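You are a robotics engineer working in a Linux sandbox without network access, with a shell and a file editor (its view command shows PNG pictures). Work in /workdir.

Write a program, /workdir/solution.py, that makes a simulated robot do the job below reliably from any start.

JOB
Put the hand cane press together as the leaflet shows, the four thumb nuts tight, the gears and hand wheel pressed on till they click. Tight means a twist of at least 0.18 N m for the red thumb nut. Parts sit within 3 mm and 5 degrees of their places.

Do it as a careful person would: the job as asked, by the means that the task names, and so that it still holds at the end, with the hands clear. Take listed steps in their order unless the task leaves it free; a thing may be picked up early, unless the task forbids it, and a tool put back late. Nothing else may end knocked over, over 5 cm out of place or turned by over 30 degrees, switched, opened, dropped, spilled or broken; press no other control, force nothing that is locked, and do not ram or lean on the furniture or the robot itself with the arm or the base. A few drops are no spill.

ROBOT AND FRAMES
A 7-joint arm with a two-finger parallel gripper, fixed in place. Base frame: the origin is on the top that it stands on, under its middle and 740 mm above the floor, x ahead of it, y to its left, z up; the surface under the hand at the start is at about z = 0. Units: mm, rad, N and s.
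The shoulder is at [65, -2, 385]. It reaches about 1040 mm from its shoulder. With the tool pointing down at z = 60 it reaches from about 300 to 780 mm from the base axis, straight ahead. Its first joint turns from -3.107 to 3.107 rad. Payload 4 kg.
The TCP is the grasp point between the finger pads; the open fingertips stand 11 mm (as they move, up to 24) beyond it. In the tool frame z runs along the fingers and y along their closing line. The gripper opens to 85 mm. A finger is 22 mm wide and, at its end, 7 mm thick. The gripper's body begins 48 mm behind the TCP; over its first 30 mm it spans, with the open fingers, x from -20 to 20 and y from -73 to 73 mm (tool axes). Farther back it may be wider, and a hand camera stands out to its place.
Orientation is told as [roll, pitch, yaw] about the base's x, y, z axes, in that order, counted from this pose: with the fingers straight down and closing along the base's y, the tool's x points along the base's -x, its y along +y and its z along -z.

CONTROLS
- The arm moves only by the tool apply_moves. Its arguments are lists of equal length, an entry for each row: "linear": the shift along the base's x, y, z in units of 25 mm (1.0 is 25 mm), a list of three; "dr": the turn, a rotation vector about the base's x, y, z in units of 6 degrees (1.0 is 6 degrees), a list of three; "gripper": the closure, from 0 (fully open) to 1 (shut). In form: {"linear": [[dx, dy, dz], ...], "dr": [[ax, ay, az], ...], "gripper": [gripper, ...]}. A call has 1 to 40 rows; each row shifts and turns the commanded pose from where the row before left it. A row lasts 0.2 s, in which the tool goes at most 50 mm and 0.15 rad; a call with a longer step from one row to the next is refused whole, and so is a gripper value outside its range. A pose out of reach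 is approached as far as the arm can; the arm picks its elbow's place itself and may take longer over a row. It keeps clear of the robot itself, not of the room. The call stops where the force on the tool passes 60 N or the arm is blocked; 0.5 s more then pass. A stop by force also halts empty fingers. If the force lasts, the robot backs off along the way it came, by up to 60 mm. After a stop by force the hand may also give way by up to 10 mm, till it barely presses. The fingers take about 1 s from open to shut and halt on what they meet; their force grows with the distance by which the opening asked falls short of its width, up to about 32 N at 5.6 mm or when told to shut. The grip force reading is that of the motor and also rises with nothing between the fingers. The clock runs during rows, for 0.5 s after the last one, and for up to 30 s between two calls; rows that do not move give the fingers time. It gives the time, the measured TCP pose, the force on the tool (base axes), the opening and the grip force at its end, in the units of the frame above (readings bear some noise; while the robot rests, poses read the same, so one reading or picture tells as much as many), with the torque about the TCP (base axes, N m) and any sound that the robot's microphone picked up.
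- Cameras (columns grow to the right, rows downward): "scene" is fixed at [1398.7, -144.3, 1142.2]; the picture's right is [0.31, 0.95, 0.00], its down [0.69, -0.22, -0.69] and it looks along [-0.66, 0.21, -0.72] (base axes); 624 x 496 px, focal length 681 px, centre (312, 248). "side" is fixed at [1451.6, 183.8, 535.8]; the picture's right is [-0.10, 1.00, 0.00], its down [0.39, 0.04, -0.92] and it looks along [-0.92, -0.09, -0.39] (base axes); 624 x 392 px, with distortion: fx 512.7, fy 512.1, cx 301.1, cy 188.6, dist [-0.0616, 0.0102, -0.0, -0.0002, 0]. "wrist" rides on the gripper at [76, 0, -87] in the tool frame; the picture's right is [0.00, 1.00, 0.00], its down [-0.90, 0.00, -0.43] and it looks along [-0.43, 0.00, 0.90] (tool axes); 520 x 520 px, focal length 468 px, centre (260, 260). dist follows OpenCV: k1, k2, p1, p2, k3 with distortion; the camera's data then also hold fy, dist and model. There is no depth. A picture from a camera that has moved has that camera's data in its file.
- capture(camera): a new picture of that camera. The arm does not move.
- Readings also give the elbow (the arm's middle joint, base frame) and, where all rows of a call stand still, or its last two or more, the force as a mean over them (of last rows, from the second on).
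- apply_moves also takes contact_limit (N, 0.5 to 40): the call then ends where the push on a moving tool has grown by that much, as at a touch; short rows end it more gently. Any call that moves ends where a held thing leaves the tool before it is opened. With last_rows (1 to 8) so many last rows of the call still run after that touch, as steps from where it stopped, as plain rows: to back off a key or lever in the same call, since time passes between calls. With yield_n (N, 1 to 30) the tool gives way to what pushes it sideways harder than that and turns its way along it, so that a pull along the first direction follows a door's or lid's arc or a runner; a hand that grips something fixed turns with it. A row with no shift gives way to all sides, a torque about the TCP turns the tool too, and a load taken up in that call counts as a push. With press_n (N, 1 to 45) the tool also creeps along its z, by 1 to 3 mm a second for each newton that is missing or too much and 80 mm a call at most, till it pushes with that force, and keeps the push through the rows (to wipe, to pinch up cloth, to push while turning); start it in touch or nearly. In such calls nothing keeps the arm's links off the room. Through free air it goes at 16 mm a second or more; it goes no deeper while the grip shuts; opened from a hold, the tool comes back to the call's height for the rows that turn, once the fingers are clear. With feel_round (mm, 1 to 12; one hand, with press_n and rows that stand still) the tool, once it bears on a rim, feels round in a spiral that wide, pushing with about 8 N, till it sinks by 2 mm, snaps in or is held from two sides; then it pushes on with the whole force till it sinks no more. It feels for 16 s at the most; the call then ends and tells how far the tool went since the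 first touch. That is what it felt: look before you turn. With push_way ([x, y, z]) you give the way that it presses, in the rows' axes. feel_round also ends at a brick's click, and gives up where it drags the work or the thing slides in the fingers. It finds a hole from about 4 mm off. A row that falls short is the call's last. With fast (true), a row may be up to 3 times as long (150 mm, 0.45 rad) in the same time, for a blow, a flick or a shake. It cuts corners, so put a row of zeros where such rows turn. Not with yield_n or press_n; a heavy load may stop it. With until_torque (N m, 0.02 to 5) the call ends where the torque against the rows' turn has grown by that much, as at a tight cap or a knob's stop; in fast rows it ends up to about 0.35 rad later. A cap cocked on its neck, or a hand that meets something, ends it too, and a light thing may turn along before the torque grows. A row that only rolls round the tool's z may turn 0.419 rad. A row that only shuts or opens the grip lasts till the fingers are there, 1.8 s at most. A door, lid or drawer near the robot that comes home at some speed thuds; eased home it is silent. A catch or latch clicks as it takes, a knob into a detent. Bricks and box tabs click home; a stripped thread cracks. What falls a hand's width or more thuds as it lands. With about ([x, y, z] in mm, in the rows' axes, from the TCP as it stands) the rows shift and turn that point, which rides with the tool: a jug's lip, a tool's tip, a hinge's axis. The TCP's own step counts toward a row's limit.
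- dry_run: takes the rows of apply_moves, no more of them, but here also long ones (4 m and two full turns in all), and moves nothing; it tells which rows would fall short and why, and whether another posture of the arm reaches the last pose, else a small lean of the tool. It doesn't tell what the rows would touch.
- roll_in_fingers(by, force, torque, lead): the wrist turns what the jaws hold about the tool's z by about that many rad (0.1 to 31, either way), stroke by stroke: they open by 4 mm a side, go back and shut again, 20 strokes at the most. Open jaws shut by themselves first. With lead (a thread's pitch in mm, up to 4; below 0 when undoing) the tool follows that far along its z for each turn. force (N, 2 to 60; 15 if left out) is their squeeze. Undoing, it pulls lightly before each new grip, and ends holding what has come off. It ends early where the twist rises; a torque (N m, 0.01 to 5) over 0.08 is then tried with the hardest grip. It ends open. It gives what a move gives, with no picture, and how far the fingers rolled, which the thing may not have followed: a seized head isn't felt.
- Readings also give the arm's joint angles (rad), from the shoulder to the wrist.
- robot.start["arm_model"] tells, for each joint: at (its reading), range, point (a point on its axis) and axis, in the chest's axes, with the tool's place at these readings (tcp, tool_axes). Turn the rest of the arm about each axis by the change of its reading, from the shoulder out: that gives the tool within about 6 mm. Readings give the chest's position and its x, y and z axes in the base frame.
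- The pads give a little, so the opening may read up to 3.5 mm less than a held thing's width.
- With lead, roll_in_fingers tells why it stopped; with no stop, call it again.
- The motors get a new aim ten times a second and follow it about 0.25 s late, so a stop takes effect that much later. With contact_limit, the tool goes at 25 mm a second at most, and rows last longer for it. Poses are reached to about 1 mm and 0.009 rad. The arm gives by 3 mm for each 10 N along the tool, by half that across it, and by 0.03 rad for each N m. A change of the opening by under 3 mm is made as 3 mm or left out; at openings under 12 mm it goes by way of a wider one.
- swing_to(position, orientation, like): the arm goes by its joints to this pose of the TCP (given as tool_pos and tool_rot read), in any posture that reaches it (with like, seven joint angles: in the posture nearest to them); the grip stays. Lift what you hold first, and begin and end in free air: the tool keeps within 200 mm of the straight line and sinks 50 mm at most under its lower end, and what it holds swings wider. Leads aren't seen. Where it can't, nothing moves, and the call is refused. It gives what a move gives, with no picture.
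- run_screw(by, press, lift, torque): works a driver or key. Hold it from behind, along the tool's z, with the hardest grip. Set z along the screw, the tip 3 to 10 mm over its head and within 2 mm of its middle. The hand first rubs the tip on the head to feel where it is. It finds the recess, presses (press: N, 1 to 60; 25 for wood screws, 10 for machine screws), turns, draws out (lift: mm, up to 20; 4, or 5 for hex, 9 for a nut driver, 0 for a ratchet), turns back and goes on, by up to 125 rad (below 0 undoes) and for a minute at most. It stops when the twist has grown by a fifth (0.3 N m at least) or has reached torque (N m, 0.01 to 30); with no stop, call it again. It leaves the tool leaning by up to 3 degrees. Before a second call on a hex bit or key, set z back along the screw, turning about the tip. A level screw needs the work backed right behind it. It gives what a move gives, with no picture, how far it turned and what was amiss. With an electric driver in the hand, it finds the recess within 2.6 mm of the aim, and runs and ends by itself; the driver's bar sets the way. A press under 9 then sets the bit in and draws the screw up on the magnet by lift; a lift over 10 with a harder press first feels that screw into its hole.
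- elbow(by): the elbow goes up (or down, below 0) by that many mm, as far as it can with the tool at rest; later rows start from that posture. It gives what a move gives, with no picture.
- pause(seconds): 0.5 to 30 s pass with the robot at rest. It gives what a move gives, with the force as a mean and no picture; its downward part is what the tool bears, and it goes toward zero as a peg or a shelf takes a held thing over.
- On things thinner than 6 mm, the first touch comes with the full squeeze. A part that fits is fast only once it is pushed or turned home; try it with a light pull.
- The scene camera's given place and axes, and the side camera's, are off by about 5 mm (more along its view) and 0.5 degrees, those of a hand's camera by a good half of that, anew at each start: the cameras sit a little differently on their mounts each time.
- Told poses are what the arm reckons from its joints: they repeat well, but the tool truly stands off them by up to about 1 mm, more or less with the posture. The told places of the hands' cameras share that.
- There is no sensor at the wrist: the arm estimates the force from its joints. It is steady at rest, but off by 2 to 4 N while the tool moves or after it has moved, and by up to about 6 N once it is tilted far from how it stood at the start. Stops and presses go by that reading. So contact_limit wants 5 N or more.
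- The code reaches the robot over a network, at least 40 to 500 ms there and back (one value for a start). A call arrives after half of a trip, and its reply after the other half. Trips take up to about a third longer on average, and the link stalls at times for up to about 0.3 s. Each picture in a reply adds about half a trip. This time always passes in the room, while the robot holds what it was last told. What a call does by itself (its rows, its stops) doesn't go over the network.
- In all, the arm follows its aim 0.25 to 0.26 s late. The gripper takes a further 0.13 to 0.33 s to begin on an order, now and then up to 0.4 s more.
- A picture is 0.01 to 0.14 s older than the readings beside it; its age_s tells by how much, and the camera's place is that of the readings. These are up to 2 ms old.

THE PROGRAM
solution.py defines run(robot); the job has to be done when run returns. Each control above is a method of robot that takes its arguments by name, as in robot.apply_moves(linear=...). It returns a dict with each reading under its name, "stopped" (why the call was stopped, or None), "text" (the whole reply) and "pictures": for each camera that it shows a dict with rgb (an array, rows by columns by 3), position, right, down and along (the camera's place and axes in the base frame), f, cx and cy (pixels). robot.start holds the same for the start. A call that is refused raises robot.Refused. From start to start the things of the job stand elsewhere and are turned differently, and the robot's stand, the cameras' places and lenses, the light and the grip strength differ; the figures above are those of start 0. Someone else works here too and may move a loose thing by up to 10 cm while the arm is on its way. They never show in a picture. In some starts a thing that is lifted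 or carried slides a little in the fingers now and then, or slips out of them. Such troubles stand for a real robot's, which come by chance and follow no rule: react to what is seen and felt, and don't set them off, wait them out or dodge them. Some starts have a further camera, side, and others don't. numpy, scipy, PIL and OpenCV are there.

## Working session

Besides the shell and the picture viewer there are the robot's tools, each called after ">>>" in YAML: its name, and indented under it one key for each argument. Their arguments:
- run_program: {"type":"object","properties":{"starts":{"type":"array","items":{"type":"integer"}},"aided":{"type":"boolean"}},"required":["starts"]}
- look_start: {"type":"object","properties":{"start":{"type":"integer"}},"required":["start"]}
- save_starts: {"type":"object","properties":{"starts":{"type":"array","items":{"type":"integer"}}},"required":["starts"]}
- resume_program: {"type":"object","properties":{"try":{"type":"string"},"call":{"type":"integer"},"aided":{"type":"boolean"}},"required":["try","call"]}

Start 0 reads:
clock: 0.0
tool_pos: [189.8, 410.4, 338.9]
tool_rot: [0.002, 0.0, 0.0]
ft_force: [0.0, 0.0, 0.0]
ft_torque: [0.0, 0.0, 0.0]
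finger_gap: 85.1
finger_force: 0.0
joint angles: [1.185, 0.356, -0.105, 1.648, 0.04, 1.14, 1.841]
elbow: [120.0, 133.3, 779.8]
chest position: [0.0, 0.1, 384.6]
chest axes: [[1.0, -0.0002, 0.0], [0.0002, 1.0, 0.0], [0.0, 0.0, 1.0]]
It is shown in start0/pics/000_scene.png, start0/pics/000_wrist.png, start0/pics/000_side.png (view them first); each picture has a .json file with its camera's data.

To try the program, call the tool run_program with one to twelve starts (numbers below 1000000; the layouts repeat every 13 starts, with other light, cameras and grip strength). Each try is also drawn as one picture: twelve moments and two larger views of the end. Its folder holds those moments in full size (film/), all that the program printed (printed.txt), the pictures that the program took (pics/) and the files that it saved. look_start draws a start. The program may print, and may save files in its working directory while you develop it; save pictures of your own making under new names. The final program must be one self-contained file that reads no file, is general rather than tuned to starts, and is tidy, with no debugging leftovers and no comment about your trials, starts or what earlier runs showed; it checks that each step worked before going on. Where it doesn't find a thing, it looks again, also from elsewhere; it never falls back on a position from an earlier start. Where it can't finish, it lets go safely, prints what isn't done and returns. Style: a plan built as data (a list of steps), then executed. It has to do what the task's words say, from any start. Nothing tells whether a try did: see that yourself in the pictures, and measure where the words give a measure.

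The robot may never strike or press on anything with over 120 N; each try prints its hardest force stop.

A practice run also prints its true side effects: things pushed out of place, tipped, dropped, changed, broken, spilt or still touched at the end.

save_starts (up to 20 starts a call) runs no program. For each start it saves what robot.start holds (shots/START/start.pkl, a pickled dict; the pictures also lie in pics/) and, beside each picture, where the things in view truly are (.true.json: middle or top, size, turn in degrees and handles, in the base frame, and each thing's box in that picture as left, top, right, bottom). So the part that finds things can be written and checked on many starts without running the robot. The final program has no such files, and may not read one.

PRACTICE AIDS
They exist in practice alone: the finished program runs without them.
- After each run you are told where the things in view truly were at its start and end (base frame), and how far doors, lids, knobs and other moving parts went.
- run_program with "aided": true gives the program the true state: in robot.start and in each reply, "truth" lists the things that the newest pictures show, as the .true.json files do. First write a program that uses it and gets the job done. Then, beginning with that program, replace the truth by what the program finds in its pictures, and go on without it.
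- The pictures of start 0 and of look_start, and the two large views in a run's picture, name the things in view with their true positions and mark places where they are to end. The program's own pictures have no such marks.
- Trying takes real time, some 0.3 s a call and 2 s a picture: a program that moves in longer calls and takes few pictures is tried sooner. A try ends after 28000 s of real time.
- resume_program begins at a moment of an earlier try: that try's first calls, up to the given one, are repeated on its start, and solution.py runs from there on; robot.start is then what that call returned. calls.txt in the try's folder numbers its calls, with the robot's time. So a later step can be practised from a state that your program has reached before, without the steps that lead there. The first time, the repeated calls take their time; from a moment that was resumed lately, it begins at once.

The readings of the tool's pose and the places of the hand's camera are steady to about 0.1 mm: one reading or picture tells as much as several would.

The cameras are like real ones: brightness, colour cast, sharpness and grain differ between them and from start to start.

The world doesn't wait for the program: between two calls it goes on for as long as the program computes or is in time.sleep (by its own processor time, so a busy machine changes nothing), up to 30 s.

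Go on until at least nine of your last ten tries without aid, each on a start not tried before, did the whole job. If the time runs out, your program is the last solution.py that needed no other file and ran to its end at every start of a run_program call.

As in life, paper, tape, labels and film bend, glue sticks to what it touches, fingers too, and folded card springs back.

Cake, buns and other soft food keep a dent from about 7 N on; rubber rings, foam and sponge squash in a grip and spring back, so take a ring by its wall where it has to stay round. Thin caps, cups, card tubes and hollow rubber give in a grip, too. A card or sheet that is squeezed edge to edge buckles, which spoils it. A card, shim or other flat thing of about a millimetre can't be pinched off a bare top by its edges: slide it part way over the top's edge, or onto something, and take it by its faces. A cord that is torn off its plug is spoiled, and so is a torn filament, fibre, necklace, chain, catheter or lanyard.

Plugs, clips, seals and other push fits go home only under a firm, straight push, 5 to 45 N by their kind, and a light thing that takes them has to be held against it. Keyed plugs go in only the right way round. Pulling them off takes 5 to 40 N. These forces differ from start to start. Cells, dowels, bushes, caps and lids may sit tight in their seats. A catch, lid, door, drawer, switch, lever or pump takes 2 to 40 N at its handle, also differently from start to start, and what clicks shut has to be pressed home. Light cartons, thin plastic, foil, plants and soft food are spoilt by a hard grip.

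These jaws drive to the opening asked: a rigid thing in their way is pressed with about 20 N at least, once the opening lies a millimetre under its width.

```bash
cd /workdir; ls -laR . | head -50; nproc; free -g; python3 -c "import cv2, scipy, numpy; print(cv2.__version__, scipy.__version__, numpy.__version__)"; pip list 2>/dev/null
```

```text
.:
total 16
drwxr-xr-x  4 agent agent 4096 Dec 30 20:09 .
drwxr-xr-x 22 root  root  4096 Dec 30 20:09 ..
drwxr-xr-x  2 agent agent 4096 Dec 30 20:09 pics
drwxr-xr-x  3 agent agent 4096 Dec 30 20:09 start0

./pics:
total 8
drwxr-xr-x 2 agent agent 4096 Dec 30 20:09 .
drwxr-xr-x 4 agent agent 4096 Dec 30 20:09 ..

./start0:
total 12
drwxr-xr-x 3 agent agent 4096 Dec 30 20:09 .
drwxr-xr-x 4 agent agent 4096 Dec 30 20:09 ..
drwxr-xr-x 2 agent agent 4096 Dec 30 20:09 pics

./start0/pics:
total 1336
drwxr-xr-x 2 agent agent   4096 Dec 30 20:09 .
drwxr-xr-x 3 agent agent   4096 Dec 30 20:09 ..
-rw-r--r-- 1 agent agent    196 Jan  1  1970 000_scene.json
-rw-r--r-- 1 agent agent 561371 Jan  1  1970 000_scene.png
-rw-r--r-- 1 agent agent    273 Jan  1  1970 000_side.json
-rw-r--r-- 1 agent agent 420085 Jan  1  1970 000_side.png
-rw-r--r-- 1 agent agent    190 Jan  1  1970 000_wrist.json
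-rw-r--r-- 1 agent agent 356544 Jan  1  1970 000_wrist.png
2
               total        used        free      shared  buff/cache   available
Mem:               3           0           3           0           0           3
Swap:              0           0           0
4.12.0 1.16.1 2.3.5
```

View /workdir/start0/pics/000_scene.png

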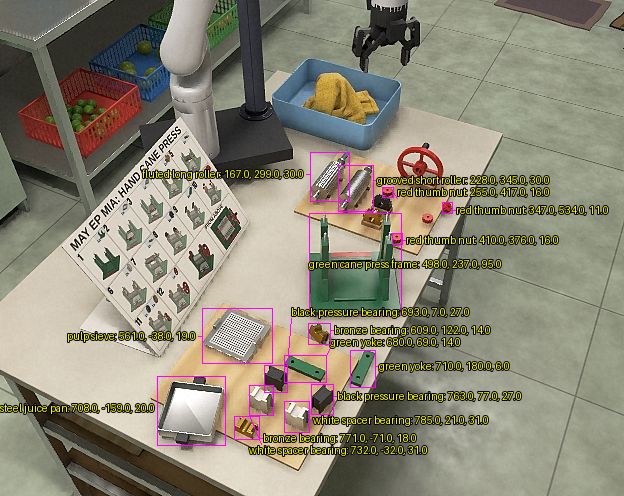

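View /workdir/start0/pics/000_wrist.png

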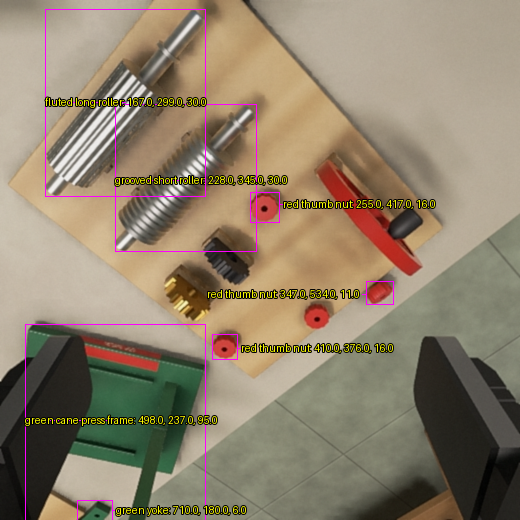

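View /workdir/start0/pics/000_side.png

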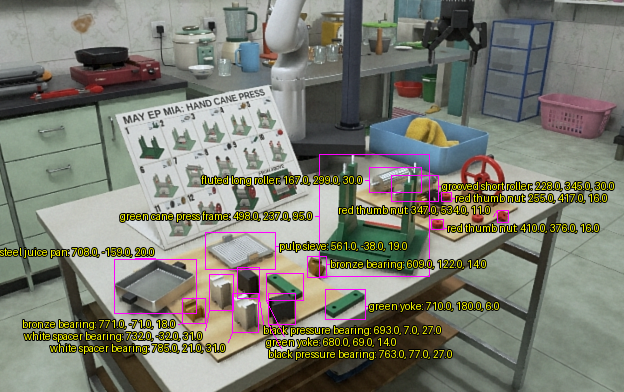

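>>> save_starts:
  starts: [0,1,2,3,4,5,6,7,8,9,10,11,12]

```text
shots/0: start.pkl, pics/000_scene.true.json, pics/000_wrist.true.json, pics/000_side.true.json
shots/1: start.pkl, pics/000_scene.true.json, pics/000_wrist.true.json, pics/000_side.true.json
shots/2: start.pkl, pics/000_scene.true.json, pics/000_wrist.true.json, pics/000_side.true.json
shots/3: start.pkl, pics/000_scene.true.json, pics/000_wrist.true.json, pics/000_side.true.json
shots/4: start.pkl, pics/000_scene.true.json, pics/000_wrist.true.json, pics/000_side.true.json
shots/5: start.pkl, pics/000_scene.true.json, pics/000_wrist.true.json, pics/000_side.true.json
shots/6: start.pkl, pics/000_scene.true.json, pics/000_wrist.true.json, pics/000_side.true.json
shots/7: start.pkl, pics/000_scene.true.json, pics/000_wrist.true.json, pics/000_side.true.json
shots/8: start.pkl, pics/000_scene.true.json, pics/000_wrist.true.json, pics/000_side.true.json
shots/9: start.pkl, pics/000_scene.true.json, pics/000_wrist.true.json, pics/000_side.true.json
shots/10: start.pkl, pics/000_scene.true.json, pics/000_wrist.true.json, pics/000_side.true.json
start 11: the simulator could not run this start; take another
shots/12: start.pkl, pics/000_scene.true.json, pics/000_wrist.true.json, pics/000_side.true.json
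```

```bash
cd /workdir; cat start0/pics/*.json; ls -R shots | head -40
```

```text
{"position": [1398.7, -144.3, 1142.2], "right": [0.3087, 0.9511, 0.0], "down": [0.6887, -0.2236, -0.6897], "along": [-0.656, 0.2129, -0.7241], "f": 681.4, "cx": 312.0, "cy": 248.0, "age_s": 0.021}{"position": [1451.6, 183.8, 535.8], "right": [-0.0988, 0.9951, 0.0], "down": [0.3896, 0.0387, -0.9202], "along": [-0.9157, -0.0909, -0.3915], "f": 512.7, "cx": 301.1, "cy": 188.6, "fy": 512.1, "dist": [-0.0616, 0.0102, -0.0, -0.0002, 0], "model": "radial", "age_s": 0.035}{"position": [113.2, 410.6, 425.0], "right": [0.0002, 1.0, 0.0006], "down": [0.902, -0.0004, 0.4318], "along": [0.4318, 0.0004, -0.902], "f": 467.8, "cx": 260.0, "cy": 260.0, "age_s": 0.015}shots:
0
1
10
12
2
3
4
5
6
7
8
9

shots/0:
pics
start.pkl

shots/0/pics:
000_scene.json
000_scene.png
000_scene.true.json
000_side.json
000_side.png
000_side.true.json
000_wrist.json
000_wrist.png
000_wrist.true.json

shots/1:
pics
start.pkl

shots/1/pics:
000_scene.json
000_scene.png
000_scene.true.json
000_side.json
000_side.png
000_side.true.json
```

```bash
cd /workdir; cat shots/0/pics/000_scene.true.json; echo; cat shots/0/pics/000_wrist.true.json; echo; python3 -c "
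import pickle
d=pickle.load(open('shots/0/start.pkl','rb'))
for k,v in d.items():
    if k=='pictures':
        for c,p in v.items(): print(c,{a:(b if a!='rgb' else b.shape) for a,b in p.items()})
    else: print(k,v)
"
```

```text
{"time_s": 0.0, "things": [{"name": "green cane press frame", "centre": [498.0, 237.0, 95.0], "size": [190.0, 170.0, 190.0], "yaw": -107.0, "tilt": 0, "foot_top_z": [0.0, 190.0], "box": [309, 213, 401, 315]}, {"name": "steel juice pan", "centre": [708.0, -159.0, 20.0], "size": [102.0, 136.0, 24.0], "yaw": 64.0, "tilt": 0, "foot_top_z": [8.0, 32.0], "box": [157, 376, 225, 445]}, {"name": "pulp sieve", "centre": [561.0, -38.0, 19.0], "size": [102.0, 104.0, 21.0], "yaw": 135.0, "tilt": 0, "foot_top_z": [8.0, 29.0], "box": [202, 308, 272, 363]}, {"name": "bronze bearing", "centre": [771.0, -71.0, 18.0], "size": [22.0, 38.0, 20.0], "yaw": 135.0, "tilt": 0, "foot_top_z": [8.0, 28.0], "box": [234, 416, 259, 439]}, {"name": "white spacer bearing", "centre": [732.0, -32.0, 31.0], "size": [22.0, 38.0, 46.0], "yaw": 135.0, "tilt": 0, "foot_top_z": [8.0, 54.0], "box": [249, 385, 273, 415]}, {"name": "black pressure bearing", "centre": [693.0, 7.0, 27.0], "size": [22.0, 38.0, 37.0], "yaw": 135.0, "tilt": 0, "foot_top_z": [8.0, 45.0], "box": [264, 365, 287, 392]}, {"name": "green yoke", "centre": [680.0, 69.0, 14.0], "size": [22.0, 80.0, 11.0], "yaw": 135.0, "tilt": 0, "foot_top_z": [8.0, 19.0], "box": [284, 355, 326, 382]}, {"name": "bronze bearing", "centre": [609.0, 122.0, 14.0], "size": [22.0, 38.0, 20.0], "yaw": -69.0, "tilt": 24, "foot_top_z": [0.0, 27.0], "box": [308, 323, 330, 344]}, {"name": "white spacer bearing", "centre": [785.0, 21.0, 31.0], "size": [22.0, 38.0, 46.0], "yaw": 135.0, "tilt": 0, "foot_top_z": [8.0, 54.0], "box": [284, 401, 309,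 432]}, {"name": "black pressure bearing", "centre": [763.0, 77.0, 27.0], "size": [22.0, 38.0, 37.0], "yaw": 30.0, "tilt": 0, "foot_top_z": [8.0, 45.0], "box": [311, 384, 333, 414]}, {"name": "green yoke", "centre": [710.0, 180.0, 6.0], "size": [22.0, 80.0, 11.0], "yaw": -131.0, "tilt": 0, "foot_top_z": [0.0, 11.0], "box": [350, 350, 375, 387]}, {"name": "grooved short roller", "centre": [228.0, 345.0, 30.0], "size": [44.0, 44.0, 172.0], "yaw": -136.0, "tilt": 90, "foot_top_z": [8.0, 52.0], "box": [338, 165, 373, 211]}, {"name": "fluted long roller", "centre": [167.0, 299.0, 30.0], "size": [44.0, 44.0, 193.0], "yaw": -134.0, "tilt": 90, "foot_top_z": [8.0, 52.0], "box": [310, 152, 349, 201]}, {"name": "red thumb nut", "centre": [255.0, 417.0, 16.0], "size": [26.0, 26.0, 15.0], "yaw": -111.0, "tilt": 0, "foot_top_z": [8.0, 23.0], "box": [382, 187, 393, 197]}, {"name": "red thumb nut", "centre": [410.0, 376.0, 16.0], "size": [26.0, 26.0, 15.0], "yaw": -24.0, "tilt": 0, "foot_top_z": [8.0, 23.0], "box": [392, 233, 402, 244]}, {"name": "red thumb nut", "centre": [347.0, 534.0, 11.0], "size": [26.0, 26.0, 15.0], "yaw": 180.0, "tilt": 44, "foot_top_z": [-6.0, 29.0], "box": [442, 202, 452, 213]}]}
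{"time_s": 0.0, "things": [{"name": "green cane press frame", "centre": [498.0, 237.0, 95.0], "size": [190.0, 170.0, 190.0], "yaw": -107.0, "tilt": 0, "foot_top_z": [0.0, 190.0], "box": [25, 324, 205, 520]}, {"name": "steel juice pan", "centre": [708.0, -159.0, 20.0], "size": [102.0, 136.0, 24.0], "yaw": 64.0, "tilt": 0, "foot_top_z": [8.0, 32.0]}, {"name": "pulp sieve", "centre": [561.0, -38.0, 19.0], "size": [102.0, 104.0, 21.0], "yaw": 135.0, "tilt": 0, "foot_top_z": [8.0, 29.0]}, {"name": "bronze bearing", "centre": [771.0, -71.0, 18.0], "size": [22.0, 38.0, 20.0], "yaw": 135.0, "tilt": 0, "foot_top_z": [8.0, 28.0]}, {"name": "white spacer bearing", "centre": [732.0, -32.0, 31.0], "size": [22.0, 38.0, 46.0], "yaw": 135.0, "tilt": 0, "foot_top_z": [8.0, 54.0]}, {"name": "black pressure bearing", "centre": [693.0, 7.0, 27.0], "size": [22.0, 38.0, 37.0], "yaw": 135.0, "tilt": 0, "foot_top_z": [8.0, 45.0]}, {"name": "green yoke", "centre": [680.0, 69.0, 14.0], "size": [22.0, 80.0, 11.0], "yaw": 135.0, "tilt": 0, "foot_top_z": [8.0, 19.0]}, {"name": "bronze bearing", "centre": [609.0, 122.0, 14.0], "size": [22.0, 38.0, 20.0], "yaw": -69.0, "tilt": 24, "foot_top_z": [0.0, 27.0]}, {"name": "white spacer bearing", "centre": [785.0, 21.0, 31.0], "size": [22.0, 38.0, 46.0], "yaw": 135.0, "tilt": 0, "foot_top_z": [8.0, 54.0]}, {"name": "black pressure bearing", "centre": [763.0, 77.0, 27.0], "size": [22.0, 38.0, 37.0], "yaw": 30.0, "tilt": 0, "foot_top_z": [8.0, 45.0]}, {"name": "green yoke", "centre": [710.0, 180.0, 6.0], "size": [22.0, 80.0, 11.0], "yaw": -131.0, "tilt": 0, "foot_top_z": [0.0, 11.0], "box": [77, 500, 112, 520]}, {"name": "grooved short roller", "centre": [228.0, 345.0, 30.0], "size": [44.0, 44.0, 172.0], "yaw": -136.0, "tilt": 90, "foot_top_z": [8.0, 52.0], "box":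 [115, 104, 256, 251]}, {"name": "fluted long roller", "centre": [167.0, 299.0, 30.0], "size": [44.0, 44.0, 193.0], "yaw": -134.0, "tilt": 90, "foot_top_z": [8.0, 52.0], "box": [45, 9, 205, 196]}, {"name": "red thumb nut", "centre": [255.0, 417.0, 16.0], "size": [26.0, 26.0, 15.0], "yaw": -111.0, "tilt": 0, "foot_top_z": [8.0, 23.0], "box": [250, 192, 279, 222]}, {"name": "red thumb nut", "centre": [410.0, 376.0, 16.0], "size": [26.0, 26.0, 15.0], "yaw": -24.0, "tilt": 0, "foot_top_z": [8.0, 23.0], "box": [212, 334, 237, 359]}, {"name": "red thumb nut", "centre": [347.0, 534.0, 11.0], "size": [26.0, 26.0, 15.0], "yaw": 180.0, "tilt": 44, "foot_top_z": [-6.0, 29.0], "box": [366, 281, 393, 304]}]}
stopped None
text clock: 0.0
tool_pos: [189.8, 410.4, 338.9]
tool_rot: [0.002, 0.0, 0.0]
ft_force: [0.0, 0.0, 0.0]
ft_torque: [0.0, 0.0, 0.0]
finger_gap: 85.1
finger_force: 0.0
joint angles: [1.185, 0.356, -0.105, 1.648, 0.04, 1.14, 1.841]
elbow: [120.0, 133.3, 779.8]
chest position: [0.0, 0.1, 384.6]
chest axes: [[1.0, -0.0002, 0.0], [0.0002, 1.0, 0.0], [0.0, 0.0, 1.0]]
clock 0.0
tool_pos [189.8, 410.4, 338.9]
tool_rot [0.002, 0.0, 0.0]
ft_force [0.0, 0.0, 0.0]
ft_torque [0.0, 0.0, 0.0]
finger_gap 85.1
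finger_force 0.0
joint angles [1.185, 0.356, -0.105, 1.648, 0.04, 1.14, 1.841]
elbow [120.0, 133.3, 779.8]
chest position [0.0, 0.1, 384.6]
chest axes [[1.0, -0.0002, 0.0], [0.0002, 1.0, 0.0], [0.0, 0.0, 1.0]]
scene {'position': array([1398.7, -144.3, 1142.2]), 'right': array([0.3087, 0.9511, 0.    ]), 'down': array([ 0.6887, -0.2236, -0.6897]), 'along': array([-0.656 ,  0.2129, -0.7241]), 'f': 681.4, 'cx': 312.0, 'cy': 248.0, 'age_s': 0.021, 'rgb': (496, 624, 3)}
wrist {'position': array([113.2, 410.6, 425. ]), 'right': array([2.e-04, 1.e+00, 6.e-04]), 'down': array([ 9.020e-01, -4.000e-04,  4.318e-01]), 'along': array([ 4.318e-01,  4.000e-04, -9.020e-01]), 'f': 467.8, 'cx': 260.0, 'cy': 260.0, 'age_s': 0.015, 'rgb': (520, 520, 3)}
side {'position': array([1451.6,  183.8,  535.8]), 'right': array([-0.0988,  0.9951,  0.    ]), 'down': array([ 0.3896,  0.0387, -0.9202]), 'along': array([-0.9157, -0.0909, -0.3915]), 'f': 512.7, 'cx': 301.1, 'cy': 188.6, 'fy': 512.1, 'dist': array([-0.0616,  0.0102, -0.    , -0.0002,  0.    ]), 'model': 'radial', 'age_s': 0.035, 'rgb': (392, 624, 3)}
arm_model {'at': [1.18543, 0.35517, -0.10472, 1.64846, 0.03979, 1.13918, 1.8408], 'range': [[-3.05433, 3.05433], [-2.19911, 2.19911], [-3.05433, 3.05433], [0.03491, 2.53073], [-3.05433, 3.05433], [-2.04204, 2.04204], [-3.05433, 3.05433]], 'point': [[60.0, 0.0, -128.3], [65.0, -2.0, 0.0], [98.4, 63.4, 197.3], [119.8, 133.0, 394.8], [164.2, 317.3, 308.0], [189.8, 410.1, 263.7], [189.6, 410.3, 96.3]], 'axis': [[0.0, 0.0, 1.0], [-0.9267, 0.3758, 0.0], [-0.1307, -0.3223, -0.9376], [-0.9584, 0.283, 0.0363], [-0.2427, -0.8757, 0.4175], [-0.9636, 0.2672, 0.0003], [0.0, -0.001, 1.0]], 'slides': [False, False, False, False, False, False, False], 'tcp': [189.6, 410.5, -45.8], 'tool_axes': [[-1.0, 0.0004,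 0.0], [0.0004, 1.0, 0.001], [0.0, 0.001, -1.0]]}
```

```bash
cd /workdir; mkdir -p v; python3 -c "
import cv2,numpy as np
ims=[cv2.imread(f'shots/{i}/pics/000_scene.png') for i in [0,1,2,3,4,5,6,7,8,9,10,12]]
print([i.shape for i in ims])
def pad(i): 
    o=np.zeros((520,660,3),np.uint8); h=min(520,i.shape[0]); w=min(660,i.shape[1]); o[:h,:w]=i[:h,:w]; return o
ims=[pad(i) for i in ims]
cv2.imwrite('v/a.png',np.vstack([np.hstack(ims[0:3]),np.hstack(ims[3:6])]))
cv2.imwrite('v/b.png',np.vstack([np.hstack(ims[6:9]),np.hstack(ims[9:12])]))
"
```

```text
[(496, 624, 3), (496, 624, 3), (496, 624, 3), (496, 624, 3), (496, 624, 3), (496, 624, 3), (496, 624, 3), (496, 624, 3), (496, 624, 3), (496, 624, 3), (496, 624, 3), (496, 624, 3)]
```

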